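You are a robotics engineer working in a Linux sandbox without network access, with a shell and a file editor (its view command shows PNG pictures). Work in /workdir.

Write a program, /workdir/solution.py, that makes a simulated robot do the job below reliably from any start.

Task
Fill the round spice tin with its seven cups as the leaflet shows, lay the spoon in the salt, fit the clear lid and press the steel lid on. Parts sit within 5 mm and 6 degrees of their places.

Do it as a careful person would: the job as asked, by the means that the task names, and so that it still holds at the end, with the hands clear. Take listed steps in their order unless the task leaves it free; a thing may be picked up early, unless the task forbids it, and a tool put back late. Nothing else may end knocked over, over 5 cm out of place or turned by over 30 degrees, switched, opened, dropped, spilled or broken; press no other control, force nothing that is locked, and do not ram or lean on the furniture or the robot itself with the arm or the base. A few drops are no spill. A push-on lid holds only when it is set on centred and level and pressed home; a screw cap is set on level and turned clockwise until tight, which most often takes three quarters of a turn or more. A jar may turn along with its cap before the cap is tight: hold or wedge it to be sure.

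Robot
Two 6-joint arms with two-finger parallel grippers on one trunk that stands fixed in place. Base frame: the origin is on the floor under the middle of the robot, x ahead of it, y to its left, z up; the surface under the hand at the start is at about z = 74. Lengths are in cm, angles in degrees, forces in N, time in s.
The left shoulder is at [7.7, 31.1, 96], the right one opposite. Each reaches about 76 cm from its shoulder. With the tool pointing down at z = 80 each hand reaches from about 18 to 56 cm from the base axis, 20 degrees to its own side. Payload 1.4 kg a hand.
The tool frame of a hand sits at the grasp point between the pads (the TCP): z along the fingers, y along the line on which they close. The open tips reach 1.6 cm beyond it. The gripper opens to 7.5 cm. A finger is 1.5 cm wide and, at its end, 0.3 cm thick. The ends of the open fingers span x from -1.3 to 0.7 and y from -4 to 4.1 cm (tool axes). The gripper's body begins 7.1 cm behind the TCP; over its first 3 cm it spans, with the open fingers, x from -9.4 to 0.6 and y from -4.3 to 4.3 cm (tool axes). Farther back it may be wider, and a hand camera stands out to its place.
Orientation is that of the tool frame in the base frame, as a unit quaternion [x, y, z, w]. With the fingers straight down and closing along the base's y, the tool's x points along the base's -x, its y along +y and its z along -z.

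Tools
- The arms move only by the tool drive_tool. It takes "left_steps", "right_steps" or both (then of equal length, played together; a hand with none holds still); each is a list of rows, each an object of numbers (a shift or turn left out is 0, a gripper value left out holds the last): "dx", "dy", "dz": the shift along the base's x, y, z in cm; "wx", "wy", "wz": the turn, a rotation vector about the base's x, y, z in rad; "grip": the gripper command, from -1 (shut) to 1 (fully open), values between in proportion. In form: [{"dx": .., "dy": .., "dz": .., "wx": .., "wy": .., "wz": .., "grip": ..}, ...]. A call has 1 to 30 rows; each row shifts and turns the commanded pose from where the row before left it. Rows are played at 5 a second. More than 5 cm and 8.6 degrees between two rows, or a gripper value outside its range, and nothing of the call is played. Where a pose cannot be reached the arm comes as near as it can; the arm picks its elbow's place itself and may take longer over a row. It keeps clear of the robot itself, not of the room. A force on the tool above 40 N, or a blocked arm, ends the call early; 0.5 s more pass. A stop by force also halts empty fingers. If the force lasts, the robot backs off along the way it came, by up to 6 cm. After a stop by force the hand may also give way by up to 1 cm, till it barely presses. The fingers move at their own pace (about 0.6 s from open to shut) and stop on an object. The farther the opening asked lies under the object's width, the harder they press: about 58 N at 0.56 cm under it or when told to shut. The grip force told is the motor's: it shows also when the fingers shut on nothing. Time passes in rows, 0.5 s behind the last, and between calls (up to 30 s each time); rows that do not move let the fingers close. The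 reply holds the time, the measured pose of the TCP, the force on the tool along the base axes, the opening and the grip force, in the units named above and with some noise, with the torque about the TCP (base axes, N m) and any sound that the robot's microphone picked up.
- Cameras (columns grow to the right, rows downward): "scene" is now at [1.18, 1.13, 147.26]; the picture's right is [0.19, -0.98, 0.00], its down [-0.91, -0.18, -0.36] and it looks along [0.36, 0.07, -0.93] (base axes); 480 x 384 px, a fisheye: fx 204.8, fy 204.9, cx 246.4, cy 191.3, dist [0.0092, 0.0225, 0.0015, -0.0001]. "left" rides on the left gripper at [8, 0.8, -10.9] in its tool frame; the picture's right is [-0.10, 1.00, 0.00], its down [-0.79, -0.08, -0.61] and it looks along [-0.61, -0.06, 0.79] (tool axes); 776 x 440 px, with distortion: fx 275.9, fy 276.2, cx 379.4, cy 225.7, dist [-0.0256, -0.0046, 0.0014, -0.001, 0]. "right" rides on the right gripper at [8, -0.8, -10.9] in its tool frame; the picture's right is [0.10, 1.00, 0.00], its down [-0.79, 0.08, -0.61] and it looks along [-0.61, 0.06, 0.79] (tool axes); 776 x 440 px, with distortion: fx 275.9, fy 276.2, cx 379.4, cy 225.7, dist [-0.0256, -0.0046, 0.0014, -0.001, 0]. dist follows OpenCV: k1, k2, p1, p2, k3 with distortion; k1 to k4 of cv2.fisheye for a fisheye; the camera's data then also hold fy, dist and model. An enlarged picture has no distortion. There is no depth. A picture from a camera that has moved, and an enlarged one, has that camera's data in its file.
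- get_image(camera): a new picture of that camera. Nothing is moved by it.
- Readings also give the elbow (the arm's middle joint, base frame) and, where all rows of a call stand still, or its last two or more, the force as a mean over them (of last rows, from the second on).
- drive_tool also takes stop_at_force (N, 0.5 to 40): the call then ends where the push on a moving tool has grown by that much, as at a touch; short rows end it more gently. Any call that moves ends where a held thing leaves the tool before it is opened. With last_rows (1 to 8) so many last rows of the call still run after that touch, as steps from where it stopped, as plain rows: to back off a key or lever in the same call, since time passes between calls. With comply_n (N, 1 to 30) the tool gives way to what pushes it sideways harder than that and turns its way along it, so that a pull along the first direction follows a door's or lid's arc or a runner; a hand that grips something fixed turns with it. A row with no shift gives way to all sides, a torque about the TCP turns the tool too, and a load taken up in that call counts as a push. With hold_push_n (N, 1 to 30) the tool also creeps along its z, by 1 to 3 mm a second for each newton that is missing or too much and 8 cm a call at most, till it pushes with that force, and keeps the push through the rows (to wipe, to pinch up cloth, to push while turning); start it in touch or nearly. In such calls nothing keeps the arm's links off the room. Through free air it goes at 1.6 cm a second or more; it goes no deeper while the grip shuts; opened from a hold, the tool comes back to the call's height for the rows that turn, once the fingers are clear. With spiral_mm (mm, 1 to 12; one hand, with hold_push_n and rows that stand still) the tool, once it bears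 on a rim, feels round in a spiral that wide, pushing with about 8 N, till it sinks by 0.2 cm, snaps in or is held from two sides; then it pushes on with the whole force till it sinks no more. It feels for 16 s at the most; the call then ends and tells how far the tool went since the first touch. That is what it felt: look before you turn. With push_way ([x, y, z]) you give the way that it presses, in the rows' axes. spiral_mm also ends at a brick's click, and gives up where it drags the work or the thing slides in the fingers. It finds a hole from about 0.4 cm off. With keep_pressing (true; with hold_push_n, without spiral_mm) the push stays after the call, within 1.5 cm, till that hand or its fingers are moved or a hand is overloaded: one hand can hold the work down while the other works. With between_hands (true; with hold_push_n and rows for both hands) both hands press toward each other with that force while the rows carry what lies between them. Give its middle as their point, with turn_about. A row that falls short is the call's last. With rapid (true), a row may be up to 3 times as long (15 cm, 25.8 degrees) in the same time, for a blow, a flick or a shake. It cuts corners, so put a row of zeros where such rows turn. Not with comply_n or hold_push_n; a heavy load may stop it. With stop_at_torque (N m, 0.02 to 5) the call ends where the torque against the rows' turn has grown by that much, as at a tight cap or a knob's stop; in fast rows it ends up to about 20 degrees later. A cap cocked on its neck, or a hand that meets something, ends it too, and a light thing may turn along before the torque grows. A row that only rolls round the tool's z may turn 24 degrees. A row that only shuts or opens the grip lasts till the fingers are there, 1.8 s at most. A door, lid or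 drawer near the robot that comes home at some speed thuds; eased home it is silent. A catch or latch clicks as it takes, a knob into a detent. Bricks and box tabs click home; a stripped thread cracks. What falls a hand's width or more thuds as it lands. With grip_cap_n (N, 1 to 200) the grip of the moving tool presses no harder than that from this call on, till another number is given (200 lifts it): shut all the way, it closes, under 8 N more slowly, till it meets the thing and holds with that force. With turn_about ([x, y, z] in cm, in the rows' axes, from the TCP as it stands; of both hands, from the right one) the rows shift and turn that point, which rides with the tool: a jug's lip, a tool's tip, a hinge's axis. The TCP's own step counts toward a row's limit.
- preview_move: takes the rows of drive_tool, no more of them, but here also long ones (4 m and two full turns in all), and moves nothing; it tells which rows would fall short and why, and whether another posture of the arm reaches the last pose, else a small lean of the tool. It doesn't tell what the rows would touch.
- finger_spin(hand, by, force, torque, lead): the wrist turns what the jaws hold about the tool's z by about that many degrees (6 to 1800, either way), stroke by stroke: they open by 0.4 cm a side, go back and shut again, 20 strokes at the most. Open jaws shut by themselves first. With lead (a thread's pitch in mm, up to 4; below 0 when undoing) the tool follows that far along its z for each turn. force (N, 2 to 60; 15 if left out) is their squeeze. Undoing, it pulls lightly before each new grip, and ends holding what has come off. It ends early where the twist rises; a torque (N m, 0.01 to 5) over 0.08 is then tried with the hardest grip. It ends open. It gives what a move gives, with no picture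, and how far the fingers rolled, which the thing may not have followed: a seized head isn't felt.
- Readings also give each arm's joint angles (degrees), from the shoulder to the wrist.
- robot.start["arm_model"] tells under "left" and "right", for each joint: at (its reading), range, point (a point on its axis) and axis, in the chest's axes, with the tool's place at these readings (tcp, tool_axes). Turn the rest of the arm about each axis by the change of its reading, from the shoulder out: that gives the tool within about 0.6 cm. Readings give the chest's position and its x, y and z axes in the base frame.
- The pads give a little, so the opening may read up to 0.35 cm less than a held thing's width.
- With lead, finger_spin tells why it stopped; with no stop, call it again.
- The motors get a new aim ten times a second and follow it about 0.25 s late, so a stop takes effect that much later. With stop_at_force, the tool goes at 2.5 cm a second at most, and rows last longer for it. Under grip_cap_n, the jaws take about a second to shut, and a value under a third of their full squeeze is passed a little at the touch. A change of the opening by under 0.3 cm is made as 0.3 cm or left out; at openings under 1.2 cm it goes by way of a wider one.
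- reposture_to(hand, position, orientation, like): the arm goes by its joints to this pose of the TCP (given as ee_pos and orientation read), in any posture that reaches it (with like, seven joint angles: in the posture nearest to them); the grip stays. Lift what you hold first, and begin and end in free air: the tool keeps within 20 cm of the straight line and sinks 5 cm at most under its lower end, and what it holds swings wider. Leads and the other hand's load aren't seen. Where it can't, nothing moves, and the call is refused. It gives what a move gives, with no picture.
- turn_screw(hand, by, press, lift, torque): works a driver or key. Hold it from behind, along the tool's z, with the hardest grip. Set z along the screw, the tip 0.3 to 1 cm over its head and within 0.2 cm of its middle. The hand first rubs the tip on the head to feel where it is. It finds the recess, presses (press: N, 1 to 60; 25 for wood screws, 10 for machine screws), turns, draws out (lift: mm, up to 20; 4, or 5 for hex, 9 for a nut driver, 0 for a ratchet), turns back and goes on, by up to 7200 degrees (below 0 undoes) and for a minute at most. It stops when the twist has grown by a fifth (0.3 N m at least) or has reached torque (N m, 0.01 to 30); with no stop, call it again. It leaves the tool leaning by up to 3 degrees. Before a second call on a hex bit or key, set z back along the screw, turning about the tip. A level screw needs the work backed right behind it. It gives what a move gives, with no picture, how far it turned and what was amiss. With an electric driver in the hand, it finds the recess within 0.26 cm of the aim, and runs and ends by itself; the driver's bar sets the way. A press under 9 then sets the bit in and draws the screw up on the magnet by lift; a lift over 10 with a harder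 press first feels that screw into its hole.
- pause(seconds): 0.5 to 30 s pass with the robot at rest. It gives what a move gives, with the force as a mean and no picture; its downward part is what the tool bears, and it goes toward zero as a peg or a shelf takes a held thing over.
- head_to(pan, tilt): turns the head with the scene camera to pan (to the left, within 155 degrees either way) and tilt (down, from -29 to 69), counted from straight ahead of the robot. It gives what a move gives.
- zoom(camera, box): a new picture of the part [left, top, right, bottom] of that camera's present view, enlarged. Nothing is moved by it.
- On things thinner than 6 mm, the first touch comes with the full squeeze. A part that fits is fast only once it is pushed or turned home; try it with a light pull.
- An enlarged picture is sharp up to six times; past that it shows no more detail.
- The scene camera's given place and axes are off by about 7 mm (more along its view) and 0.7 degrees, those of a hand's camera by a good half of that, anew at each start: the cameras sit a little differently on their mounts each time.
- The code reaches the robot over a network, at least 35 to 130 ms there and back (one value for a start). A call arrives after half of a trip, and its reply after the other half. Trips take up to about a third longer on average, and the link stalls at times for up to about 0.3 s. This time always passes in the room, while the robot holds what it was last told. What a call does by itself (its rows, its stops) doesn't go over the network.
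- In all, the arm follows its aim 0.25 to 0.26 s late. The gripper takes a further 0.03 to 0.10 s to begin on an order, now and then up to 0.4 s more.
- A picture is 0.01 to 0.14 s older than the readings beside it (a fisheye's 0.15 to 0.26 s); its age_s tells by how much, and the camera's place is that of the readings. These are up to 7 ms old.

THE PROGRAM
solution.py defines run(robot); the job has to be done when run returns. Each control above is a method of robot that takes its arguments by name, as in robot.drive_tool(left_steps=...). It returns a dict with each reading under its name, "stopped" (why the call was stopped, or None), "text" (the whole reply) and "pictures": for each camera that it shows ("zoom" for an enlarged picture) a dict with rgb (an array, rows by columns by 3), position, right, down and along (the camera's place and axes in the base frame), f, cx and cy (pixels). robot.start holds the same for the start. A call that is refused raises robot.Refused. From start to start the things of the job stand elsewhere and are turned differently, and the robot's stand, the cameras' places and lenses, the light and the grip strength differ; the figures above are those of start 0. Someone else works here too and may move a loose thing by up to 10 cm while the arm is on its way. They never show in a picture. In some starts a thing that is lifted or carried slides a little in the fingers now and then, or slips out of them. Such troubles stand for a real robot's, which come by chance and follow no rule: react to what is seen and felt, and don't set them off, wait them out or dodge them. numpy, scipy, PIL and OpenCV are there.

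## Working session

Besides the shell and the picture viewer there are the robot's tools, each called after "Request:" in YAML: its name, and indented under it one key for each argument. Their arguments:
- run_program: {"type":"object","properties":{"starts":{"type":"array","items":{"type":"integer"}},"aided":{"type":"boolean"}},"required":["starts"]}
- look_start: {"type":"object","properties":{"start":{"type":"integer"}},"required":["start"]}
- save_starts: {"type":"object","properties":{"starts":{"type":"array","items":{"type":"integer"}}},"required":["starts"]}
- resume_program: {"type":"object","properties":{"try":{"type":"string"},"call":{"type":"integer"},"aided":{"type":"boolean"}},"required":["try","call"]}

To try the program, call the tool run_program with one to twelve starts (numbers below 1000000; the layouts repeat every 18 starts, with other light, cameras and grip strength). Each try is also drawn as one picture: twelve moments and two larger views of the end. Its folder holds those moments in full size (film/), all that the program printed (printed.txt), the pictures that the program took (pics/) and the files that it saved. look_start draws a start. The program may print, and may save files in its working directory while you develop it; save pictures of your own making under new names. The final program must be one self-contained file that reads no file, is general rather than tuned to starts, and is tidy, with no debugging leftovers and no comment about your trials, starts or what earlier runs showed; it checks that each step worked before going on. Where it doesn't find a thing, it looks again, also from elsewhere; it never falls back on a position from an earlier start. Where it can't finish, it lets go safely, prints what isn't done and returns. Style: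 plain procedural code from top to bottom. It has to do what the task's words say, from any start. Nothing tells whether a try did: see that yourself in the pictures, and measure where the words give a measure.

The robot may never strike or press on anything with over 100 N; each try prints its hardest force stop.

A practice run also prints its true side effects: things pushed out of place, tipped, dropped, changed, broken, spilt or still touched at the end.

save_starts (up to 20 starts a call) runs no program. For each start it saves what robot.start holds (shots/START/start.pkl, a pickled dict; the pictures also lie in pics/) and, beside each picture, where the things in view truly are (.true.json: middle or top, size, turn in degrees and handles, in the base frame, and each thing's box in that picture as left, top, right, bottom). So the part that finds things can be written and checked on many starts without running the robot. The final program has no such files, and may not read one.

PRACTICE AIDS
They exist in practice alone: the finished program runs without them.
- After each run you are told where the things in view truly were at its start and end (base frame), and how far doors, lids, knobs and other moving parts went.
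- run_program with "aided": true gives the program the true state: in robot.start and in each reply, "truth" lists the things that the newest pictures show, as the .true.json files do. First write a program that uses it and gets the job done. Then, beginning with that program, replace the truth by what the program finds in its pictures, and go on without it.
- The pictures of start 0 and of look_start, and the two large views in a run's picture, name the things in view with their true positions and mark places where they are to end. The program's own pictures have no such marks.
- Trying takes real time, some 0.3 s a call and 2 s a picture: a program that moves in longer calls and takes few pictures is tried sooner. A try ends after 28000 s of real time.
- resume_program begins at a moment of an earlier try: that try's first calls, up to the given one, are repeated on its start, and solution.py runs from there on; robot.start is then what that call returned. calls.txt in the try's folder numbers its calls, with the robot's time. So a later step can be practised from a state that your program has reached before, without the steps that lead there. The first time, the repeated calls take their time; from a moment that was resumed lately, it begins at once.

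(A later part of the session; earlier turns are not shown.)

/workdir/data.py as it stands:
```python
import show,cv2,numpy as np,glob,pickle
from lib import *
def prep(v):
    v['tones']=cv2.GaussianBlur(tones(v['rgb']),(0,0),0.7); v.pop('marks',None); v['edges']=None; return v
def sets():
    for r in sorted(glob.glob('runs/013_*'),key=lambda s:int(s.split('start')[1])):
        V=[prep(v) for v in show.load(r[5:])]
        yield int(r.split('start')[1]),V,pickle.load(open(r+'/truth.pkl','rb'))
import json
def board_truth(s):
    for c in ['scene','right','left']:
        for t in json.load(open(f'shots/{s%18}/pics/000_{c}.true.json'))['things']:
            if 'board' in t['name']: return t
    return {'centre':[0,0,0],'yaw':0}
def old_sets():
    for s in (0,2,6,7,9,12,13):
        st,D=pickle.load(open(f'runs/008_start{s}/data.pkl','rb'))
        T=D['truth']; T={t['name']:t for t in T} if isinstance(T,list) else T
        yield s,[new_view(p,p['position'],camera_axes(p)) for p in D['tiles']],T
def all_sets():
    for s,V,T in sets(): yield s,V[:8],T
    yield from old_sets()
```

```bash
cd /workdir && cat src/40_plan.py src/50_handle.py src/60_cups.py
```

```text
# ---------------------------------------------------------------- choosing a grip
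# A hold is a thing as it lies in a hand's tool axes. A station is a place where a thing is taken or
# set down: its "centre", the "turns" that it may have there and the fingers' "spare" opening.
# A station in or on the tin also has the thing's final "place".

def new_hold(kind, hand, width, pitch, point, yaw=0, at=ZERO, odd=0):
    """The hold with this point of the tool at a point of the thing, and the tool so pitched and turned.
    odd: how much room, in cm, it must gain to be worth choosing."""
    rot = tool_turn(yaw, pitch).T
    return dict(new_thing(kind, point - rot @ at, rot), hand=hand, width=width, odd=odd + ((pitch - 15) / 80) ** 2)


def new_station(centre, turns, spare):
    return {"centre": centre, "turns": np.reshape(turns, (-1, 3, 3)), "spare": spare}


def grip_point(pitch, inset, depth):
    """The point, in tool axes, that lies depth above the fingers' ends and inset from their straight edge."""
    return np.array([EDGE_X - inset, 0, END_Z]) + depth * UP @ tool_turn(0, pitch)


def tool_pose(hold, centre, rot):
    """The tool's pose that has a held thing at this pose."""
    tool = rot @ hold["rot"].T
    return centre - tool @ hold["centre"], tool


def any_heading(rot):
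    return swing(UP, rot[:, 2]) @ np.array([spin(yaw) for yaw in range(-180, 180, 5)])


def finger_points(gap):
    """Points on the outer faces of both fingers."""
    return np.array([[x, side * (gap / 2 + max(END_THICK + THICKENS * back, 0.42 * back - 0.2)), END_Z - back]
                     for back in (0, 0.45, 0.9, 1.3, 1.8, 2.3, 2.7, 3.1, 3.6, 4.4, 5.5, 7) for side in (-1, 1)
                     for x in np.linspace(EDGE_X, EDGE_X - max(END_WIDTH + WIDENS * back, 1.5), 3 if back < 2 else 5)])


BODY_POINTS = np.array([[x, y, z] for x in (-9.4, -6, -3, 0.6) for y in (-4.3, 0, 4.3) for z in (-7.1, -10)]
                       + [[x, y, z] for x in (7.3, 10.1) for y in (-2, 0, 2) for z in (-13.2, -11.8, -10.4)])


def obstacles(w, at):
    """What the hand must miss near a place: (top's centre, inner radius, outer radius, margin).
    A wall round the place counts as thick, so that no finger can straddle it."""
    within = in_tin(w, at)
    things = [(w["tin"]["centre"], TIN_R - 0.18, TIN_R, 0.1 if within else 0.8)]
    things += [(cup["centre"] + CUP_R * size(level(cup["rot"][:, 2])) * UP, CUP_R - CUP_WALL, CUP_R,
                0 if within and in_tin(w, cup["centre"]) else 0.6) for cup in w["cups"].values()]
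    return [(top, inner, outer + 1.5, margin) if apart(top, at) < outer else (top, -9, outer, margin)
            for top, inner, outer, margin in things if apart(top, at) < outer + 17]


def distance_to(beside, above):
    return np.where((beside > 0) & (above > 0), np.hypot(beside, above), np.maximum(beside, above)).min(1)


def ease(w, arm, pos, rot, hand, things):
    """How much room, in cm, each pose leaves to the things, the trunk and the ends of the arm's reach."""
    reach = np.minimum(inverse(arm, pos, rot)[1], inverse(arm, pos + 5 * UP, rot)[1] + 3)
    result, near = (reach - 8) / 30 - 9 * (reach < 1), reach >= 1
    points = np.float32(pos[near, None] + hand @ rot[near].transpose(0, 2, 1))
    height = points[..., 2] - TABLE_Z
    rooms = [result[near], height[:, -len(BODY_POINTS):].min(1) - BOARD_H - 1, height.min(1) + 0.4,
             distance_to(beyond_board(w, points), height - BOARD_H) + 0.4,
             (distance_to(points[..., 0] - TRUNK_X, points[..., 2] - TRUNK_Z) - 2.5) / 3]
    for top, inner, outer, margin in things:
        out = np.hypot(points[..., 0] - top[0], points[..., 1] - top[1])
        rooms.append(distance_to(np.maximum(out - outer, inner - out), points[..., 2] - top[2]) - margin)
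    result[near] = np.min(rooms, 0)
    return result


def rate(w, holds, station):
    """The station, with the room that each hold leaves in each turn, and with each hold's best turn."""
    things, rooms, best = obstacles(w, station["centre"]), [], []
    for hold in holds:
        arm, hand = w[hold["hand"]], np.r_[finger_points(hold["width"] + station["spare"]), BODY_POINTS]
        pos, rot = tool_pose(hold, station["centre"], station["turns"])
        rooms.append(ease(w, arm, pos, rot, hand, things))
        best.append(np.argmax(np.minimum(rooms[-1], 0.8) + rot[:, :, 1] @ np.cross(UP, unit(pos[0] - arm["shoulder"])) / 50))
    rooms = np.array(rooms)
    return dict(station, rooms=rooms, room=np.minimum(rooms[range(len(holds)), best], 0.6), rots=station["turns"][best])


def free_stops(w, radius, height, spare):
    """Stations where a thing of this radius and height can stand clear of the others."""
    others = [(cup["centre"], CUP_R) for cup in w["cups"].values()] + [(w["tin"]["centre"], TIN_R)]
    if w["spoon"]:
        others.append((w["spoon"]["centre"], HANDLE_END))
    return [new_station(spot + height * UP, any_heading(np.eye(3)), spare) for spot in w["spots"]
            if all(apart(spot, centre) > radius + r + 1.8 for centre, r in others)]


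def best_move(holds, start, end):
    """The hold that leaves most room at both of two rated stations, with those stations and that room."""
    room = np.minimum(start["room"], end["room"])
    k = np.argmax(room - [hold["odd"] for hold in holds])
    return {"hold": holds[k], "room": room[k],
            "start": dict(start, rot=start["rots"][k]), "end": dict(end, rot=end["rots"][k])}


def plan_move(w, holds, start, end, stops):
    """The move from start to end or, if no one grip suits both, to the best stop on the way.
    Grips like one that has failed at this start are left out."""
    failed = [hold for hold, centre in w["failed"] if apart(centre, start["centre"]) < 1]
    holds = [hold for hold in holds if not any(
        hold["hand"] == bad["hand"] and size(hold["rot"] - bad["rot"]) < 0.3 for bad in failed)] or holds
    start, end = rate(w, holds, start), rate(w, holds, end)
    move = best_move(holds, start, end)
    room = move["room"] + 0.1
    if room < min(start["room"].max(), end["room"].max(), 0.3):
        for stop in sorted(stops, key=lambda stop: apart(stop["centre"], end["centre"])):
            stop = rate(w, holds, stop)
            if holds[0]["turns"][2]:
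                legs = [np.minimum(stop["rooms"], other["room"][:, None]).max(0) for other in (start, end)]
                suits = sum(np.roll(np.minimum(*legs), k) for k in range(-4, 5))
                stop = rate(w, holds, dict(stop, turns=stop["turns"][[suits.argmax()]]))
            first = best_move(holds, start, stop)
            least = min(first["room"], best_move(holds, stop, end)["room"])
            if least > room:
                move, room = first, least + 0.03
    return move


# ---------------------------------------------------------------- taking and setting down

def pose_over(arm, station, height):
    return tool_pose(arm["hold"], station["centre"] + height * UP, station["rot"])


def settle(w, arm, station, height, within, look):
    """Look and set the hand right till it is at this height over a station. Gives up where that does
    no good, as when the hand pushes the thing that it steers by."""
    for looks in range(4):
        if not look(height):
            return False
        off = off_by(arm, *pose_over(arm, station, height))
        dbg("stage", height, off, "est", held_thing(arm)["centre"])  #DBG
        truth(w)  #DBG
        if off < 1.4 * within:
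            break
        if looks and off > 0.35 + 2 * within or not go(w, arm, *pose_over(arm, station, height), within):
            return False
    return True


def approach(w, arm, station, stages, look):
    """Come down to a station in stages (height, accuracy), settling at each."""
    for height, within in stages:
        pos, rot = pose_over(arm, station, height)
        above = pos + UP * max(pose_of(arm)[0][2] - pos[2], 0)
        if not (go(w, arm, above, rot, 2 * within) and creep(w, arm, pos, rot, 0.7 + height / 5)
                and settle(w, arm, station, height, within, look)):
            return False
    return True


def looks_down_on(arm, thing):
    """Whether the hand's camera is high enough not to see a thing's top edge-on."""
    pos, rot = pose_of(arm)
    return (pos + rot @ arm["eye"])[2] > thing["centre"][2] + 2.5


def locate_nearby(w, arm, thing):
    """Tie the hand's pose anew to a thing that it has come close to, as long as the camera can."""
    return not looks_down_on(arm, thing) or locate(w, arm, thing, 0.8, 4)


def look_into_tin(w, arm, rot):
    """Bring the hand over the tin, where its camera sees the whole rim, and find the tin."""
    if not travel(w, arm, w["tin"]["centre"] - rot[:, 2] * 7.5 / -rot[2, 2], rot):
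        return False
    if not locate(w, arm, w["tin"], 3.5, 8):
        return False
    arm["offsets"].append(arm["offset"])
    return True


def lies_inside(w, thing):
    return in_tin(w, thing["centre"]) and thing["centre"][2] < w["tin"]["centre"][2] - 0.5


def reach_for(w, move, thing):
    """Bring the open fingers to either side of a thing. Tells whether they got there."""
    station, arm, inside = move["start"], w[move["hold"]["hand"]], lies_inside(w, thing)
    arm["hold"] = move["hold"]
    pos, rot = pose_over(arm, station, 0)
    park(w, w[arm["other"]])
    if not (look_into_tin(w, arm, rot) if inside else travel(w, arm, pos + 7 * UP, rot)):
        return False
    if len(arm["fingers"]) < 4 and arm["gap"] > OPEN - 0.3:
        sight_fingers(w, arm)
    if not (inside or locate(w, arm, thing, 3.5, 9)):
        return False
    set_gap(w, arm, arm["hold"]["width"] + station["spare"])
    if not approach(w, arm, station, ((4.4, 0.1), (1.7, 0.1)) if inside else ((3.5, 0.3), (1.6, 0.12)),
                    lambda height: locate_nearby(w, arm, tin_and_cups(w, arm) if inside else thing)):
        return False
    arm["offsets"].append(arm["offset"])
    creep(w, arm, pos, rot)
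    miss = (pos - pose_of(arm)[0]) @ rot
    arm["hold"] = dict(arm["hold"], centre=arm["hold"]["centre"] + miss * [1, 0, 1])
    return size(miss) < 0.6


def take(w, move, thing, force):
    """Grip a thing and lift it clear. Tells whether the hand holds it."""
    arm, inside = w[move["hold"]["hand"]], lies_inside(w, thing)
    w["failed"].append((move["hold"], thing["centre"]))
    if not reach_for(w, move, thing):
        return False
    set_gap(w, arm, 0, force)
    arm["loaded"] = True
    truth(w)  #DBG
    if not (holding(arm) and rise(w, arm, 1.4) and rise(w, arm, 6 if inside else 3, 1.5)):
        return False
    truth(w)  #DBG
    w["failed"] = []
    if not inside:
        forget_sightings(arm)
    return sight_held(w, arm)


def let_go(w, arm, station):
    """Open the fingers and draw the hand straight up."""
    if arm["loaded"]:
        arm["loaded"] = False
        set_gap(w, arm, arm["hold"]["width"] + station["spare"])
    truth(w)  #DBG
    if arm["pos"][2] < HIGH - 4:
        rise(w, arm, 1.4)
        rise(w, arm, HIGH - 3.5 - arm["pos"][2], 1.5)
    truth(w)  #DBG


def set_in_tin(w, arm, station, stages, lead=ZERO):
    """Lower the held thing to just above its place in the tin, or as near as the fingers find room.
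    It comes down from a point that lies lead beside the place. Tells whether it got there."""
    def look(height):
        return locate_nearby(w, arm, tin_and_cups(w, arm)) and (height < stages[-1][0] + 0.1 or sight_held(w, arm))

    if not (look_into_tin(w, arm, pose_over(arm, station, 0)[1]) and sight_held(w, arm)):
        return False
    short, rated = max(((short, rate(w, [arm["hold"]], dict(station, centre=station["place"] + short * UP)))
                        for short in np.arange(0.15, 1.4, 0.1)),
                       key=lambda option: min(option[1]["room"][0], 0.25) - 0.1 * option[0])
    station = dict(station, centre=station["place"], rot=rated["rots"][0])
    dbg("room now", rated["room"][0], "short", short, bearing(station["rot"][:, 0]))  #DBG
    if rated["room"][0] < -0.3 or not approach(w, arm, dict(station, centre=station["place"] + lead), stages, look):
        return False
    pos, rot = pose_over(arm, station, short)
    if creep(w, arm, pos, rot, 0.5):
        settle(w, arm, station, short, 0.08, look)
    dbg("down", pose_of(arm)[0] - pos, "est", held_thing(arm)["centre"])  #DBG
    truth(w)  #DBG
    return pose_of(arm)[0][2] - pos[2] < 0.7


def set_on_ground(w, arm, station):
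    """Stand the held thing at a free spot, feeling for the ground."""
    forget_sightings(arm)
    if travel(w, arm, *pose_over(arm, station, 2.2)) and holding(arm):
        push_down(w, arm, 2, 16)
    dbg("ground", pose_of(arm)[0] - pose_over(arm, station, 0)[0], w["reply"]["text"][:200].replace("\n", "|"))  #DBG
    truth(w)  #DBG


def find_tin_again(w, arm):
    """Carry the load aside and look for the tin, which may have been moved. Tells how far it went."""
    before, side = w["tin"]["centre"], np.sign(arm["shoulder"][1])
    inside = [cup for cup in w["cups"].values() if in_tin(w, cup["centre"])]
    aside, rot = before + [-8, 30 * side, 10], pose_of(arm)[1]
    rise(w, arm, max(HIGH - 2 - arm["pos"][2], 0.1))
    travel(w, arm, aside, spin(bearing(aside - arm["shoulder"]) - yaw_of(rot)) @ rot)
    survey(w)
    for cup in inside:
        cup["centre"] = cup["centre"] + w["tin"]["centre"] - before
    dbg("TIN AGAIN", w["tin"]["centre"] - before)  #DBG
    return w["tin"]["centre"] - before


def deliver(w, move, stops, put, *how):
    """Set the held thing down where the move ends; if that fails twice, on a free spot. Then let go."""
    arm, end = w[move["hold"]["hand"]], move["end"]
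    for _ in range(2 * ("place" in end)):
        if put(w, arm, end, *how) or not holding(arm):
            return let_go(w, arm, end)
        shift = find_tin_again(w, arm)
        end = dict(end, centre=end["centre"] + shift, place=end["place"] + shift)
    if "place" in end:
        dbg("FALLBACK")  #DBG
        end = max((rate(w, [arm["hold"]], stop) for stop in stops or [move["start"]]),
                  key=lambda stop: stop["room"][0] + apart(stop["centre"], w["tin"]["centre"]) / 50)
        end["rot"] = end["rots"][0]
    set_on_ground(w, arm, end)
    let_go(w, arm, end)


# ---------------------------------------------------------------- the cups

CUP_HOLDS = [new_hold("cup", hand, 2 * CUP_R, pitch, grip_point(pitch, inset, 0.9))
             for hand in HANDS for pitch in range(0, 65, 5) for inset in (0.25, 0.6, 0.95)]


def place_of(w, name):
    """Where the middle of a cup's rim belongs."""
    middle = w["tin"]["centre"] - (TIN_H - TIN_FLOOR - CUP_H) * UP
    return middle + RING_R * heading(RING[name]) if name in RING else middle


def roomiest_near(w, place):
    """The place, shifted a little away from a cup that stands too near it."""
    options = place + np.array([[x, y, 0] for x in np.linspace(-0.2, 0.2, 21) for y in np.linspace(-0.2, 0.2, 21)])
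    gaps = [TIN_R - TIN_WALL - CUP_R - np.linalg.norm(level(options - w["tin"]["centre"]), axis=1)]
    gaps += [np.linalg.norm(level(options - cup["centre"]), axis=1) - 2 * CUP_R for cup in w["cups"].values()]
    return options[np.argmax(np.minimum(np.min(gaps, 0), 0.25) - 0.5 * np.linalg.norm(options - place, axis=1))]


def cup_station(w, centre, rot=np.eye(3)):
    return new_station(centre, any_heading(rot), 0.45 if in_tin(w, centre) else OPEN - 2 * CUP_R)


def move_cup(w, name):
    """Take a cup to its place, or to a spot from which another grip can take it there."""
    cup = w["cups"].pop(name)
    place, stops = roomiest_near(w, place_of(w, name)), free_stops(w, CUP_R, CUP_H, 2)
    end = dict(cup_station(w, place + 0.3 * UP), place=place)
    if rate(w, CUP_HOLDS, end)["room"].max() < 0.18:
        end["centre"] = place + 1.1 * UP
    move = plan_move(w, CUP_HOLDS, cup_station(w, cup["centre"], cup["rot"]), end, stops)
    show_move(w, name + " cup", move)  #DBG
    w["cups"][name] = cup
    taken = take(w, move, cup, 20)
    del w["cups"][name]
    if taken:
        deliver(w, move, stops, set_in_tin, ((7.4, 0.15), (4.7, 0.1), (1.7, 0.1)))
    else:
        let_go(w, w[move["hold"]["hand"]], move["start"])


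def sits_right(w, name, moves):
    """Whether a cup is in its place. While the tin is roomy, it is worth another move to get it closer."""
    cup, count = w["cups"][name], sum(in_tin(w, cup["centre"]) for cup in w["cups"].values())
    return tilt_of(cup) < 6 and apart(cup["centre"], place_of(w, name)) < (0.28 if count < 4 and moves < 4 else 0.5)


def fill_tin(w):
    """Put the cups in, in the leaflet's order, looking over all of them after each move."""
    moves = dict.fromkeys(CUPS, 0)
    survey(w, lambda w, plan: find_cups(w, plan) and find_spoon(w, plan))
    while len(w["cups"]) == len(CUPS):
        dbg("SURVEY", w["tin"]["centre"], "%.2f" % w["tin"]["cover"], *["%s %s %.2f" % (n[:3], (c["centre"] - place_of(w, n))[:2], c.get("cover", 0)) for n, c in w["cups"].items() if in_tin(w, c["centre"])])  #DBG
        astray = [name for name in CUPS if not sits_right(w, name, moves[name])]
        if not astray:
            return True
        moves[astray[0]] += 1
        if moves[astray[0]] > 6:
            break
        move_cup(w, astray[0])
        survey(w, find_cups)
    return False
```

```bash
cd /workdir && cat src/70_spoon.py src/80_lids.py src/90_run.py src/05_dbg.txt build.py sv.sh lg.sh
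```

```text
# ---------------------------------------------------------------- the spoon

SPOON_MIDDLE = np.array([(HANDLE_END - BOWL_R) / 2, 0, 0])
SPOON_HOLDS = [new_hold("spoon", hand, 2 * HANDLE_HALF, pitch, np.array([0, 0, END_Z - depth]), yaw,
                        np.array([2.2, 0, 0]), odd=(0.5 - depth) * 1.2 + yaw / 3000)
               for hand in HANDS for yaw in (0, 180) for pitch in range(-20, 50, 5) for depth in (0.5, 0.3)]
END_HOLDS = [new_hold("spoon", hand, BOWL_R + HANDLE_END, pitch, np.array([x, 0, END_Z - 0.5]), yaw, SPOON_MIDDLE)
             for hand in HANDS for yaw in (-90, 90) for pitch in range(-30, 50, 5) for x in (-0.1, 0.3)]


def spoon_place(w):
    """The station where the spoon lies in the middle of the salt."""
    place = w["cups"]["salt"]["centre"] - SALT_DEPTH * UP + SPOON_H * UP - spin(SPOON_BEARING) @ SPOON_MIDDLE
    return dict(new_station(place, spin(SPOON_BEARING), 0.7), place=place)


def come_to_rest(w, spoon):
    """The spoon, slid along the head camera's line of sight to where it rests on the table or the board."""
    eye = w["lens"]["scene"]["position"] - w["head_error"]
    underside = np.r_[SPOON_TOP[:, 0], SPOON_FOOT[:, 0], circle(-0.62 * UP, UP, 0.93, 16), circle(-SPOON_H * UP, UP, 0.6, 16)]
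    for z in np.arange(TABLE_Z, TABLE_Z + 4, 0.05):
        centre = eye + (spoon["centre"] - eye) * (z - eye[2]) / (spoon["centre"][2] - eye[2])
        points = centre + underside @ spoon["rot"].T
        if (points[:, 2] > TABLE_Z + BOARD_H * (beyond_board(w, points) < -0.3) - 0.1).all():
            break
    return dict(spoon, centre=centre)


def spoon_viewpoints(w, spoon):
    """Up to four (arm, position, turn) from which a hand's camera sees the spoon, each from another side.
    Those that look along the handle come first."""
    looks, offs = [hold for hold in SPOON_HOLDS[::2] if 14 < angle(hold["rot"][2], -UP) < 41], np.arange(-80, 81, 20)
    station = new_station(spoon["centre"] + 5.5 * UP, [spin(bearing(spoon["rot"][:, 0]) + off) for off in offs], 6)
    rooms, chosen = rate(w, looks, station)["rooms"], []
    scores = np.minimum(rooms, 0.3) - np.abs(offs) / 150 - [[abs(look["rot"][0, 2] + 0.5) / 2] for look in looks]
    for k, j in zip(*np.unravel_index(np.argsort(-scores, axis=None), scores.shape)):
        pos, rot = tool_pose(looks[k], station["centre"], station["turns"][j])
        if rooms[k, j] > 0 and all(angle(rot[:, 1], other[:, 1]) > 35 for _, _, other in chosen):
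            chosen.append((w[looks[k]["hand"]], pos, rot))
    return chosen[:4]


def study_spoon(w, spoon):
    """The spoon with its tilt, which only a hand's camera can tell; None if that doesn't find it."""
    yaw = bearing(spoon["rot"][:, 0])
    for arm, pos, rot in spoon_viewpoints(w, spoon):
        dbg("study", arm["hand"], wrap(yaw_of(rot) - yaw), angle(rot[:, 2], -UP))  #DBG
        park(w, w[arm["other"]])
        if not travel(w, arm, pos, rot):
            return None
        if len(arm["fingers"]) < 4:
            sight_fingers(w, arm)
        view = hand_view(w, arm, around(spoon, (3, 3, 2, 0, 0, 0)))
        bowls = [bowl for bowl in grey_patches(view, spoon["centre"], 8) if apart(bowl, spoon["centre"]) < 4]
        seen = fit_spoon(view, bowls[:2], (yaw - 12, yaw + 12), 1.8, KINDS["spoon"]["outline"])
        if seen:
            spoon = come_to_rest(w, dict(seen, centre=spoon["centre"]))
            correct(arm, seen, spoon)
            dbg("spoon", spoon["centre"] + spoon["rot"] @ (SPOON_MIDDLE - 0.45 * UP), "yaw", bearing(spoon["rot"][:, 0]), "pitch/roll", np.degrees(np.arcsin(spoon["rot"][2, :2])))  #DBG
            return spoon
    return None


def move_spoon(w):
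    """Take the spoon to the salt, or first lay it where another grip can take it there."""
    spoon, w["spoon"] = w["spoon"], None
    inside = in_tin(w, spoon["centre"])
    spoon = spoon if inside else study_spoon(w, spoon)
    if not spoon:
        return
    stops = free_stops(w, HANDLE_END, SPOON_H, 1.6)
    start = new_station(spoon["centre"], spoon["rot"], 0.9 if inside else 1.8)
    move = plan_move(w, SPOON_HOLDS + END_HOLDS * (tilt_of(spoon) > 15), start, spoon_place(w), stops)
    show_move(w, "little spice spoon", move)  #DBG
    if take(w, move, spoon, 15):
        deliver(w, move, stops, set_in_tin, ((4.8, 0.15), (2.4, 0.1)), -0.3 * heading(SPOON_BEARING))
    else:
        let_go(w, w[move["hold"]["hand"]], start)


def find_spoon_again(w, plan):
    """Find the spoon at its place; else in the salt, maybe caught on the rim by either end; else outside."""
    if not find_cups(w, plan):
        return False
    place, salt = spoon_place(w), w["cups"]["salt"]["centre"] + (SPOON_H - SALT_DEPTH) * UP
    spoon = fit_thing(plan, dict(new_thing("spoon", place["place"], place["turns"][0]), outline=SPOON_TOP),
                      (0.6, 0.6, 0.1, 0, 0, 14))
    dbg("flat?", spoon["cover"], spoon["centre"] - place["place"], bearing(spoon["rot"][:, 0]))  #DBG
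    if spoon["cover"] < 0.6 or not spoon_lies_right(w, spoon):
        guesses = [dict(new_thing("spoon", salt + lift * UP - (SPOON_MIDDLE[0] - out) * heading(yaw),
                                  spin(yaw) @ turn([0, pitch, 0])), outline=SPOON_TOP)
                   for yaw in range(0, 360, 30) for pitch, lift, out in ((0, 0, 0), (-0.5, 0.2, 0.5), (0.45, 1.5, -0.9))]
        spoon = best_fit(plan, guesses, (0.6, 0.7, 0.1, 5, 6, 18), 0.68)
        dbg("in salt?", *([spoon["cover"], spoon["centre"] - place["place"], bearing(spoon["rot"][:, 0]), tilt_of(spoon)] if spoon else []))  #DBG
    w["spoon"] = spoon and dict(spoon, outline=KINDS["spoon"]["outline"])
    return bool(spoon) or find_spoon(w, plan)


def spoon_lies_right(w, spoon):
    middle = spoon["centre"] + spoon["rot"] @ SPOON_MIDDLE
    return (apart(middle, w["cups"]["salt"]["centre"]) < 0.45 and tilt_of(spoon) < 12
            and abs(wrap(bearing(spoon["rot"][:, 0]) - SPOON_BEARING)) < 7)


def lay_spoon(w):
    """Lay the spoon in the salt, looking after each move."""
    for moves in range(8):
        if not survey(w, find_spoon_again):
            break
        if spoon_lies_right(w, w["spoon"]):
            return True
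        if moves < 7:
            move_spoon(w)
    return False


# ---------------------------------------------------------------- the lids

def lid_place(w, kind):
    """The station where a lid rests in or on the tin."""
    place = w["tin"]["centre"] + LIDS[kind]["home"] * UP
    return dict(new_station(place, any_heading(np.eye(3)), 2), place=place)


def fit_at_any_depth(view, thing, reach, tilt, least):
    """The thing as the head camera shows it, sought at several depths along the line of sight."""
    guesses = [slid_to(view, thing, thing["centre"][2] + rise) for rise in np.linspace(-reach, reach, int(4 * reach) + 1)]
    best = best_fit(view, guesses, (reach, reach, 0.3, tilt, tilt, 0), 0)
    return best and best_fit(view, [slid_to(view, best, best["centre"][2] + rise) for rise in (-0.5, 0, 0.5)],
                             (0.5, 0.5, 0.3, 2, 2, 0), least)


def locate_lid(w, arm, high):
    """Tie the hand's pose to the head camera's picture of the held lid, which hides the tin from the
    hand's camera; from high up, also see that the tin is still there. Tells whether all was seen."""
    lid, (reach, tilt) = held_thing(arm), (2, 9) if high else (0.5, 3)
    view = scene_view(w, np.r_[around(lid, (reach + 0.5,) * 3 + (0, 0, 0)), around(w["tin"], (1, 1, 1, 0, 0, 0))])
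    seen = fit_at_any_depth(view, lid, reach, tilt, 0.55)
    tin = fit_thing(view, w["tin"], (1, 1, 0, 0, 0, 0))
    dbg("lid seen", seen and seen["cover"], "tin", tin["cover"], tin["centre"] - w["tin"]["centre"])  #DBG
    if not (holding(arm) and seen) or high and (tin["cover"] < 0.25 or apart(tin["centre"], w["tin"]["centre"]) > 0.3):
        return False
    correct(arm, dict(lid, rot=swing(UP, lid["rot"][:, 2])), dict(seen, rot=swing(UP, seen["rot"][:, 2])))
    return True


def press_home(w, arm):
    """Press on the held lid, lightly and then firmly, and ease off again."""
    for force, rows in ((8, 12), (30, 28), (2, 28)):
        push_down(w, arm, force, rows)
        dbg("PRESS", force, w["reply"][arm["hand"] + "_ft_force"], held_thing(arm)["centre"] - w["tin"]["centre"])  #DBG
    truth(w)  #DBG


def set_on_rim(w, arm, station):
    """Bring the held steel lid centred and level over the tin, lower it onto the rim and press it home.
    If its skirt catches, draw it toward the side that stands high. Tells whether it went on."""
    rated = rate(w, [arm["hold"]], station)
    station = dict(station, rot=rated["rots"][0])
    if rated["room"][0] < -0.3 or not (travel(w, arm, *pose_over(arm, station, 6.5)) and sight_held(w, arm)):
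        return False
    if not approach(w, arm, station, ((6.5, 0.4), (3.3, 0.08)), lambda height: locate_lid(w, arm, height > 5)):
        return False
    go(w, arm, *pose_over(arm, station, 1.6), 0.08)
    for _ in range(4):
        creep(w, arm, *pose_over(arm, station, -0.1), 0.45)
        if not sight_held(w, arm):
            break
        lid = held_thing(arm)
        dbg("lid down", lid["centre"] - station["place"], np.degrees(lid["rot"][:2, 2]), w["reply"][arm["hand"] + "_ft_force"])  #DBG
        truth(w)  #DBG
        if w["snapped"] or lid["centre"][2] - station["place"][2] + 9 * size(level(lid["rot"][:, 2])) < 0.55:
            press_home(w, arm)
            return True
        station["centre"] = station["centre"] - 0.2 * unit(level(lid["rot"][:, 2]))
    return False


def lid_on_tin(w, kind):
    """The lid as the head camera shows it on the tin, or None."""
    for hand in HANDS:
        park(w, w[hand])
    lid = new_thing(kind, lid_place(w, kind)["place"])
    view = scene_view(w, around(lid, (4, 4, 3, 0, 0, 0)))
    lid = (best_fit(view, [lid], (0.6, 0.6, 0.3, 2, 2, 0), 0.6)
           or fit_at_any_depth(view, dict(lid, centre=lid["centre"] + UP), 2.5, 12, 0.5))
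    dbg("ON TIN", *([lid["cover"], lid["centre"] - lid_place(w, kind)["place"], tilt_of(lid), has_knob(view, lid, kind)] if lid else []))  #DBG
    return lid if lid and has_knob(view, lid, kind) else None


def lid_holds(kind):
    return [new_hold(kind, hand, KNOB_WIDTH, pitch, grip_point(pitch, 0.7, 1.1), at=LIDS[kind]["knob"] * UP,
                     odd=pitch / 200) for hand in HANDS for pitch in range(0, 45, 5)]


def fit_lid(w, kind, put, *how):
    """Take a lid by its knob and put it on, till it is seen to lie centred and level; the steel lid
    must also have been heard to snap home."""
    lid, w["snapped"] = None, False
    for _ in range(5):
        if not lid and not survey(w, find_lid, kind):
            return False
        lid = lid or w[kind]
        move = plan_move(w, lid_holds(kind), new_station(lid["centre"], any_heading(lid["rot"]), 3), lid_place(w, kind), [])
        show_move(w, {"clear lid": "clear inner lid", "steel lid": "spice tin lid"}[kind], move)  #DBG
        if take(w, move, lid, 45):
            deliver(w, move, [], put, *how)
        else:
            let_go(w, w[move["hold"]["hand"]], move["start"])
        lid = lid_on_tin(w, kind)
        if kind == "steel lid":
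            if w["snapped"]:
                return bool(lid) and tilt_of(lid) < 2.5
        elif lid and size(lid["centre"] - lid_place(w, kind)["place"]) < 0.6 and tilt_of(lid) < 2:
            return True
    return False


# ---------------------------------------------------------------- the job

def truth(w):  #DBG
    T = {t["name"]: t for t in w["reply"].get("truth", [])}  #DBG
    w.setdefault("T", {}).update(T)  #DBG
    if w.get("now") in T and "round spice tin" in w["T"]:  #DBG
        t, tin = T[w["now"]], w["T"]["round spice tin"]  #DBG
        dbg("   truth", np.array(t["centre"]) - tin["centre"] + w["tin"]["centre"] + ({"little spice spoon": 0.45, "clear inner lid": -0.65, "spice tin lid": -0.25}.get(w["now"], 2) - 3.4) * UP - (1.15 * heading(t["yaw"]) if "spoon" in w["now"] else 0), t["tilt"], t["yaw"], "tin", tin["centre"])  #DBG
def show_move(w, name, move):  #DBG
    w["now"], h = name, move["hold"]  #DBG
    dbg("====", name, h["hand"], "pitch %.0f yaw %.0f w %.1f" % (np.degrees(np.arcsin(-h["rot"][0, 2])), yaw_of(h["rot"].T), h["width"]), h["centre"], "room %.2f" % move["room"], move["start"]["centre"], "%.0f" % bearing(move["start"]["rot"][:, 0]), "->", move["end"]["centre"], "%.0f" % bearing(move["end"]["rot"][:, 0]), "TIN" if in_tin(w, move["end"]["centre"]) else "STOP")  #DBG
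def new_world(robot):
    """All that the program knows: both arms, the cameras and the things as last seen."""
    w = {"robot": robot, "lens": dict(robot.start["pictures"]), "head": None, "cups": {}, "spoon": None,
         "failed": [], "snapped": False}
    WW["w"] = w  #DBG
    for hand in HANDS:
        w[hand] = read_arm(robot.start["arm_model"][hand], np.array(robot.start["chest position"]))
    note(w, robot.start)
    for hand, other in zip(HANDS, HANDS[::-1]):
        arm, picture = w[hand], w["lens"][hand]
        eye = (picture["position"] - arm["pos"]) @ arm["rot"]
        arm.update(hand=hand, other=other, offset=ZERO, tilt=np.eye(3), offsets=[ZERO], slack=np.zeros(6), parked=False, loaded=False,
                   fingers=[], eye=eye, eye_as_read=eye, axes=camera_axes(picture) @ arm["rot"])
    return w


def run(robot):
    w = new_world(robot)
    steps = [("the cups in the tin", fill_tin),
             ("the spoon in the salt", lay_spoon),
             ("the clear lid fitted", lambda w: fit_lid(w, "clear lid", set_in_tin, ((6.5, 0.2), (3.3, 0.1)))),
             ("the steel lid pressed on", lambda w: fit_lid(w, "steel lid", set_on_rim))]
    while steps and steps[0][1](w):
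        steps.pop(0)
    for hand in HANDS:
        park(w, w[hand])
    print("Not done: " + ", ".join(name for name, _ in steps) if steps else "Done.")
import pickle, time, traceback
np.set_printoptions(precision=2, suppress=True, linewidth=220)
VIEWS = []
LOG = []
WW = {}
def keep(view):
    view["marks"] = []
    d = {k: x for k, x in view.items() if k not in ('tones', 'rgb', 'edges')}
    d['jpg'] = cv2.imencode('.jpg', view['rgb'], [cv2.IMWRITE_JPEG_QUALITY, 93, cv2.IMWRITE_JPEG_SAMPLING_FACTOR, cv2.IMWRITE_JPEG_SAMPLING_FACTOR_444])[1]
    VIEWS.append(d)
def dbg(*a):
    t = WW['w']['reply']['time'] if WW and 'reply' in WW['w'] else 0
    LOG.append('%6.1f v%-3d ' % (t, len(VIEWS)) + ' '.join(('%.2f' % x if isinstance(x, float) else str(x)) for x in a))
    with open('log.txt', 'a') as f: f.write(LOG[-1] + '\n')
def dump():
    pickle.dump(VIEWS, open('views.pkl', 'wb'))
MODEL = {'left': {'at': [-33.03, 5.07, 0.0, 101.58, 72.81, 90.42, -33.05], 'range': [[-148.0, 173.0], [-88.0, 118.0], [0.0, 0.0], [2.0, 175.0], [-88.0, 88.0], [2.0, 178.0], [-118.0, 118.0]], 'point': [[6.0, 30.0, -4.09], [7.68, 31.09, 0.0], [7.68, 31.09, 0.0], [9.63, 32.36, 26.3], [30.75, 46.09, 25.02], [34.12, 48.28, 17.66], [30.83, 46.17, 14.09]], 'axis': [[0.0, 0.0, -1.0], [-0.545, 0.8384, 0.0], [0.0, 0.0, 0.0], [-0.545, 0.8384, 0.0], [-0.545, 0.8384, 0.0], [0.8384, 0.545, 0.0094], [-0.0039, -0.0112, 0.9999]], 'slides': [False, False, False, False, False, False, False], 'tcp': [26.48, 46.32, 0.98], 'tool_axes': [[-1.0, 0.0003, -0.0039], [0.0003, 0.9999, 0.0112], [0.0039, 0.0112, -0.9999]]}, 'right': {'at': [31.77, 17.0, 0.0, 87.02, 75.86, 89.55, 31.88], 'range': [[-148.0, 173.0], [-88.0, 118.0], [0.0, 0.0], [2.0, 175.0], [-88.0, 88.0], [2.0, 178.0], [-118.0, 118.0]], 'point': [[6.0, -30.0, -4.09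], [7.7, -28.94, 0.0], [7.7, -28.94, 0.0], [14.26, -24.88, 25.25], [35.71, -11.6, 25.13], [39.08, -9.52, 17.74], [35.71, -11.57, 14.2]], 'axis': [[0.0, 0.0, 1.0], [-0.5265, 0.8502, 0.0], [0.0, 0.0, 0.0], [-0.5265, 0.8502, 0.0], [-0.5265, 0.8502, 0.0], [-0.8502, -0.5265, -0.002], [-0.0025, 0.0078, -1.0]], 'slides': [False, False, False, False, False, False, False], 'tcp': [31.28, -11.46, 1.11], 'tool_axes': [[-1.0, 0.0019, 0.0025], [0.002, 1.0, 0.0078], [-0.0025, 0.0078, -1.0]]}}
class Patched:
    def __init__(self, robot):
        self.r = robot
        pics = {}
        for c in ("scene", "left", "right"):
            reply = robot.get_image(camera=c); pics[c] = reply["pictures"][c]
        self.start = dict(robot.start, **robot.pause(seconds=0.5))
        self.start.update(arm_model=MODEL, pictures=pics)
    def __getattr__(self, k): return getattr(self.r, k)
def run(robot):
    try:
        if "arm_model" not in robot.start or len(robot.start.get("pictures", {})) < 3: robot = Patched(robot)
        real_run(robot)
    except BaseException:
        dbg(traceback.format_exc()); print(traceback.format_exc()[-900:])
    import resource
    dbg('END', 'mem', resource.getrusage(resource.RUSAGE_SELF).ru_maxrss // 1024, 'cpu', time.process_time())
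    dump()
import sys,glob,re
final='--final' in sys.argv
extra=[a for a in sys.argv[1:] if a.endswith('.py')]
s=''.join(open(f).read() for f in sorted(glob.glob('src/*.py')))
if final:
    s='\n'.join(l for l in s.split('\n') if '#DBG' not in l)
else:
    s+=''.join('\n\n'+open(f).read() for f in extra)
    s=s.replace('def run(robot):','def real_run(robot):')+'\n\n'+open('src/05_dbg.txt').read()
open('lib.py' if '--lib' in sys.argv else 'solution.py','w').write(s)
#!/bin/bash
grep -E "====|SURVEY|room now|down |HELD|FALLB|AGAIN|NOT SEEN|STOPPED|HEARD|study|flat|in salt|ON TIN|Error" runs/$1/log.txt | sed -E 's/ +/ /g; s/\[ /[/g; s/ \]/]/g; s/ yaw 0 w 5.4 \[[^]]*\]//; s/ est .*//' | awk '/SURVEY \[/{n=split($0,a,/ [a-z][a-z][a-z] /); if(n>4 && !all){ $0=a[1] " ..." substr($0,length($0)-42)}} {print}' all=${3:-0} | cut -c1-${4:-200} | tail -n ${2:-20}
#!/bin/bash
# lg.sh RUN FROM-REGEX [N]
grep -vE "creep| go |gap " runs/$1/log.txt | awk -v p="$2" '$0~p{f=1} f' | sed -E 's/ tin \[[^]]*\]$//; s/ +/ /g' | cut -c1-${4:-170} | head -${3:-60}
```

```bash
cd /workdir && ls runs | tail -12; ./sv.sh 025_start38 60 1 260; echo; cat t18.py; cat t17.py
```

```text
022_start18
023_start18
024_start18
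025_start26
025_start27
025_start28
025_start29
025_start37
025_start38
025_start40
025_start41
026_start10
 106.1 v19 SURVEY [53.5 -2.6 80.8] 0.73 sal [0.12 -0.14] 0.59
 106.1 v19 ==== fennel cup left pitch 25 room 0.60 [59.1 16.9 78.8] -15 -> [36.91 2.99 78.] -40 STOP
 170.5 v25 SURVEY [53.5 -2.6 80.8] 0.73 sal [0.11 -0.14] 0.60
 170.5 v25 ==== fennel cup left pitch 20 room 0.28 [37.6 2.99 78.] -40 -> [50.64 2.36 78.6] -60 TIN
 212.0 v32 STOPPED stopped in row 4 (left hand): the held thing left the tool; the commanded pose is now the measured one [5.7, -5.5, -0.3]
 225.0 v33 SURVEY [53.52 -2.59 80.8] 0.73 sal [0.11 -0.14] 0.60
 225.0 v33 ==== fennel cup left pitch 20 room 0.28 [34.49 1.08 78.] -45 -> [50.66 2.37 78.6] -60 TIN
 264.5 v40 room now 0.25 short 0.15 -60.00
 307.5 v56 down [0. 0.07 0.02]
 328.9 v57 SURVEY [53.5 -2.6 80.8] 0.79 sal [0.1 -0.14] 0.60 fen [-0.12 -0.01] 0.58
 328.9 v57 ==== chilli cup left pitch 25 room 0.60 [59.15 34.87 78.8] 5 -> [36.87 3. 78.] -40 STOP
 393.8 v62 SURVEY [53.48 -2.59 80.8] 0.79 sal [0.09 -0.14] 0.61 fen [-0.12 -0.02] 0.59
 393.8 v62 ==== chilli cup right pitch 35 room 0.40 [37.38 3.47 78.] 45 -> [56.35 2.37 78.6] 50 TIN
 439.1 v70 room now 0.37 short 0.15 50.00
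 465.4 v80 down [-0.05 0.09 -0.04]
 487.1 v81 SURVEY [53.46 -2.59 80.8] 0.82 sal [0.1 -0.14] 0.64 fen [-0.12 0.] 0.71 chi [-0.01 0.08] 0.72
 487.1 v81 ==== turmeric cup left pitch 40 room 0.23 [41.13 26.06 78.8] 20 -> [59.21 -2.59 78.6] -30 TIN
 526.6 v88 room now 0.26 short 0.45 -30.00
 550.3 v95 down [-0.02 0.09 -0.05]
 571.8 v96 SURVEY [53.48 -2.59 80.8] 0.82 sal [0.07 -0.15] 0.59 fen [-0.12 -0.] 0.71 chi [0. 0.08] 0.95 tur [-0.08 -0.14] 0.90
 571.8 v96 ==== cumin cup left pitch 40 room 0.19 [63.52 26.63 78.8] -5 -> [56.34 -7.64 79.4] -55 TIN
 611.5 v102 room now 0.21 short 1.35 -55.00
 660.9 v120 down [0.04 -0.05 0.01]
 680.7 v121 SURVEY [53.46 -2.59 80.8] 0.79 sal [0.07 -0.13] 0.60 fen [-0.11 -0.] 0.72 chi [0.01 0.07] 0.95 tur [-0.05 -0.12] 0.93 cum [0.05 -0.24] 0.95
 680.7 v121 ==== coriander cup left pitch 15 room 0.60 [41.5 39.79 78.8] 15 -> [36.81 -5.03 78.] -50 STOP
 746.2 v126 SURVEY [53.47 -2.59 80.8] 0.78 sal [0.07 -0.15] 0.59 fen [-0.12 -0.] 0.71 chi [0. 0.07] 0.95 tur [-0.04 -0.13] 0.92 cum [0.04 -0.24] 0.96
 746.2 v126 ==== coriander cup right pitch 15 room 0.52 [37.23 -4.27 78.] 40 -> [50.61 -7.57 79.4] 55 TIN
 787.6 v134 room now 0.31 short 1.05 50.00
 808.2 v143 down [0.02 0.08 -0.05]
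 827.6 v144 SURVEY [53.44 -2.59 80.8] 0.87 sal [0.1 -0.12] 0.60 fen [-0.1 -0.01] 0.71 chi [0.02 0.07] 0.95 tur [-0.02 -0.12] 0.92 cum [0.07 -0.24] 0.99 cor [0.02 0.13] 0.86
 827.6 v144 ==== mustard cup left pitch 25 room 0.44 [53.03 42.62 78.] 15 -> [47.71 -2.57 79.4] 0 TIN
 864.1 v150 room now 0.20 short 1.35 0.00
 885.5 v158 down [0.03 -0.03 0.01]
 906.0 v159 SURVEY [53.45 -2.6 80.8] 0.89 sal [0.1 -0.12] 0.57 fen [-0.09 0.01] 0.79 chi [0.02 0.09] 0.94 tur [-0.03 -0.12] 0.93 cum [0.08 -0.24] 1.00 cor [0.04 0.11] 0.80 mus [0.52 -0.02] 0.68
 906.0 v159 ==== mustard cup left pitch 20 room -0.18 [48.24 -2.62 78.3] -0 -> [47.72 -2.6 79.4] 0 TIN
 942.0 v164 HELD UP 1.08
 960.6 v165 SURVEY [53.43 -2.58 80.8] 0.88 sal [0.08 -0.15] 0.57 fen [-0.11 -0.05] 0.78 chi [0.02 0.04] 0.95 tur [-0.05 -0.14] 0.93 cum [0.07 -0.25] 0.99 cor [0.04 0.1] 0.80 mus [0.64 -0.11] 0.70
 960.6 v165 ==== mustard cup right pitch 30 room -0.24 [48.33 -2.68 78.3] -6 -> [47.7 -2.6 79.4] 0 TIN
 992.7 v170 HELD UP 1.23
1010.7 v171 SURVEY [53.42 -2.58 80.8] 0.89 sal [0.09 -0.13] 0.58 fen [-0.05 -0.03] 0.80 chi [0.02 0.06] 0.95 tur [-0.03 -0.14] 0.93 cum [0.08 -0.25] 1.00 cor [0.04 0.11] 0.80 mus [0.5 0.05] 0.70
1010.7 v171 ==== mustard cup right pitch 15 room -0.18 [48.19 -2.53 78.3] 0 -> [47.69 -2.58 79.4] 0 TIN
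1034.0 v173 HELD UP 3.82
1044.9 v174 SURVEY [53.45 -2.59 80.8] 0.88 sal [0.08 -0.14] 0.56 fen [-0.06 -0.02] 0.79 chi [0.03 0.08] 0.95 tur [-0.04 -0.14] 0.94 cum [0.08 -0.24] 0.99 cor [0.03 0.11] 0.83 mus [0.6 -0.14] 0.67
1044.9 v174 ==== mustard cup left pitch 35 room -0.27 [48.33 -2.73 78.3] -1 -> [47.72 -2.59 79.4] 0 TIN
1079.7 v178 HELD UP 0.93
1098.2 v179 SURVEY [53.45 -2.58 80.8] 0.88 sal [0.09 -0.13] 0.58 fen [0.24 -0.11] 0.88 chi [0.02 0.06] 0.92 tur [-0.03 -0.14] 0.94 cum [0.07 -0.24] 1.00 cor [0.06 0.08] 0.78 mus [0.46 -0.28] 0.74
1098.2 v179 ==== mustard cup right pitch 45 room -0.31 [48.18 -2.87 78.3] 5 -> [36.82 -1.02 78.] 40 STOP
1128.6 v182 HELD UP 0.84
1146.8 v183 SURVEY [53.42 -2.59 80.8] 0.89 sal [0.11 -0.11] 0.56 fen [0.25 -0.11] 0.88 chi [0.02 0.07] 0.91 tur [-0.02 -0.13] 0.92 cum [0.14 -0.22] 0.97 cor [0.59 -0.07] 0.85 mus [0.12 -0.16] 0.75
1146.8 v183 ==== coriander cup right pitch 10 room -0.12 [51.14 -7.62 78.3] 40 -> [50.61 -7.65 79.4] 80 TIN
1183.4 v188 HELD UP 0.83
1201.0 v189 SURVEY [53.47 -2.59 80.8] 0.86 sal [0.13 -0.11] 0.56 fen [0.27 -0.11] 0.87 chi [0.04 0.06] 0.93 tur [-0.01 -0.13] 0.93 cum [0.15 -0.23] 0.98 cor [0.59 -0.08] 0.87 mus [0.14 -0.14] 0.76
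1201.0 v189 ==== coriander cup left pitch 45 room -0.19 [51.2 -7.63 78.3] -65 -> [50.67 -7.65 79.4] -85 TIN
1244.9 v193 HELD UP 1.16
1265.1 v194 SURVEY [53.44 -2.63 80.8] 0.88 sal [0.12 -0.13] 0.56 fen [0.24 -0.11] 0.88 chi [0.01 0.08] 0.91 tur [-0.02 -0.11] 0.92 cum [0.15 -0.2] 0.97 cor [0.6 -0.09] 0.88 mus [0.12 -0.16] 0.76
1265.1 v194 ==== coriander cup right pitch 25 room -0.35 [51.17 -7.69 78.3] 50 -> [50.63 -7.7 79.4] 60 TIN
1316.1 v199 SURVEY [53.45 -2.63 80.8] 0.87 sal [0.1 -0.13] 0.55 fen [0.22 -0.11] 0.88 chi [-0. 0.08] 0.92 tur [-0.04 -0.11] 0.93 cum [0.25 -0.15] 0.96 cor [0.59 -0.09] 0.85 mus [0.08 -0.13] 0.76
1316.1 v199 ==== coriander cup left pitch 30 room -0.39 [51.17 -7.68 78.3] -70 -> [50.63 -7.65 79.4] -80 TIN
1354.5 v204 HELD UP 0.96
1373.5 v205 SURVEY [53.43 -2.64 80.8] 0.88 sal [0.1 -0.11] 0.56 fen [0.23 -0.1] 0.89 chi [0.01 0.08] 0.91 tur [-0.03 -0.1] 0.93 cum [0.28 -0.12] 0.96 cor [0.61 -0.07] 0.83 mus [0.09 -0.11] 0.78

from lib import *
import pickle,time
from multiprocessing import Pool
ROT={2:(6,-56),6:(-8,54),9:(9,-27),13:(9,-5)}
def nm(m): h=m['hold']; return '%s%s y%d p%d z%.1f %.2f'%(h['hand'][0],'E' if h['width']>2 else '',round(yaw_of(h['rot'].T)),round(np.degrees(np.arcsin(-h['rot'][0,2]))),(h['centre']+h['rot']@[2.2,0,0])[2],m['room'])
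def job(a):
    s,w=a
    t=w['T']['little spice spoon']; p,r=ROT.get(s%18,(0,0)); t0=time.time()
    w['cups']={n:new_thing('cup',place_of(w,n)) for n in CUPS}
    sp=dict(w['spoon'],rot=spin(t['yaw'])@turn([0,-np.radians(p),0])@turn([np.radians(r),0,0])); w['spoon']=None
    sp=come_to_rest(w,sp); o=[' '.join('%s%d/%d'%(a['hand'][0],round(wrap(yaw_of(r)-t['yaw'])),round(angle(r[:,2],-UP))) for a,p,r in spoon_viewpoints(w,sp))]
    for k in range(3):
        stops=free_stops(w,HANDLE_END,SPOON_H,1.6)
        m=plan_move(w,SPOON_HOLDS+END_HOLDS*(tilt_of(sp)>15),new_station(sp['centre'],sp['rot'],1.8),spoon_place(w),stops)
        o.append(nm(m))
        if 'place' in m['end']:
            o.append(str([round(float(rate(w,[m['hold']],dict(m['end'],centre=m['end']['place']+z*UP))['room'][0]),2) for z in (.2,.4)])); break
        sp=new_thing('spoon',m['end']['centre'],m['end']['rot'])
    return ' '.join(map(str,(s,t['tilt'],' > '.join(o),'%.0fs'%(time.time()-t0))))
print('\n'.join(Pool(2).map(job,sorted(pickle.load(open('/tmp/worlds.pkl','rb')),key=lambda a:a[0]%18))))
from data import *
import time,os
class R: pass
W=[]
ROT={2:(6,-56),6:(-8,54),9:(9,-27),13:(9,-5)}
for s,V,T in all_sets():
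    r=R(); r.start=pickle.load(open(f'shots/{s%18}/start.pkl','rb')); w=new_world(r)
    plan=plan_view(V[0]['eye'],V); find_tin(w,plan); find_cups(w,plan); find_spoon(w,plan); find_lid(w,plan,'clear lid'); find_lid(w,plan,'steel lid')
    for k in ('robot','reply'): w.pop(k)
    w['lens']={'scene':{'position':V[0]['eye']}}; w['T']=T
    W.append((s,w))
pickle.dump(W,open('/tmp/worlds.pkl','wb'))
```

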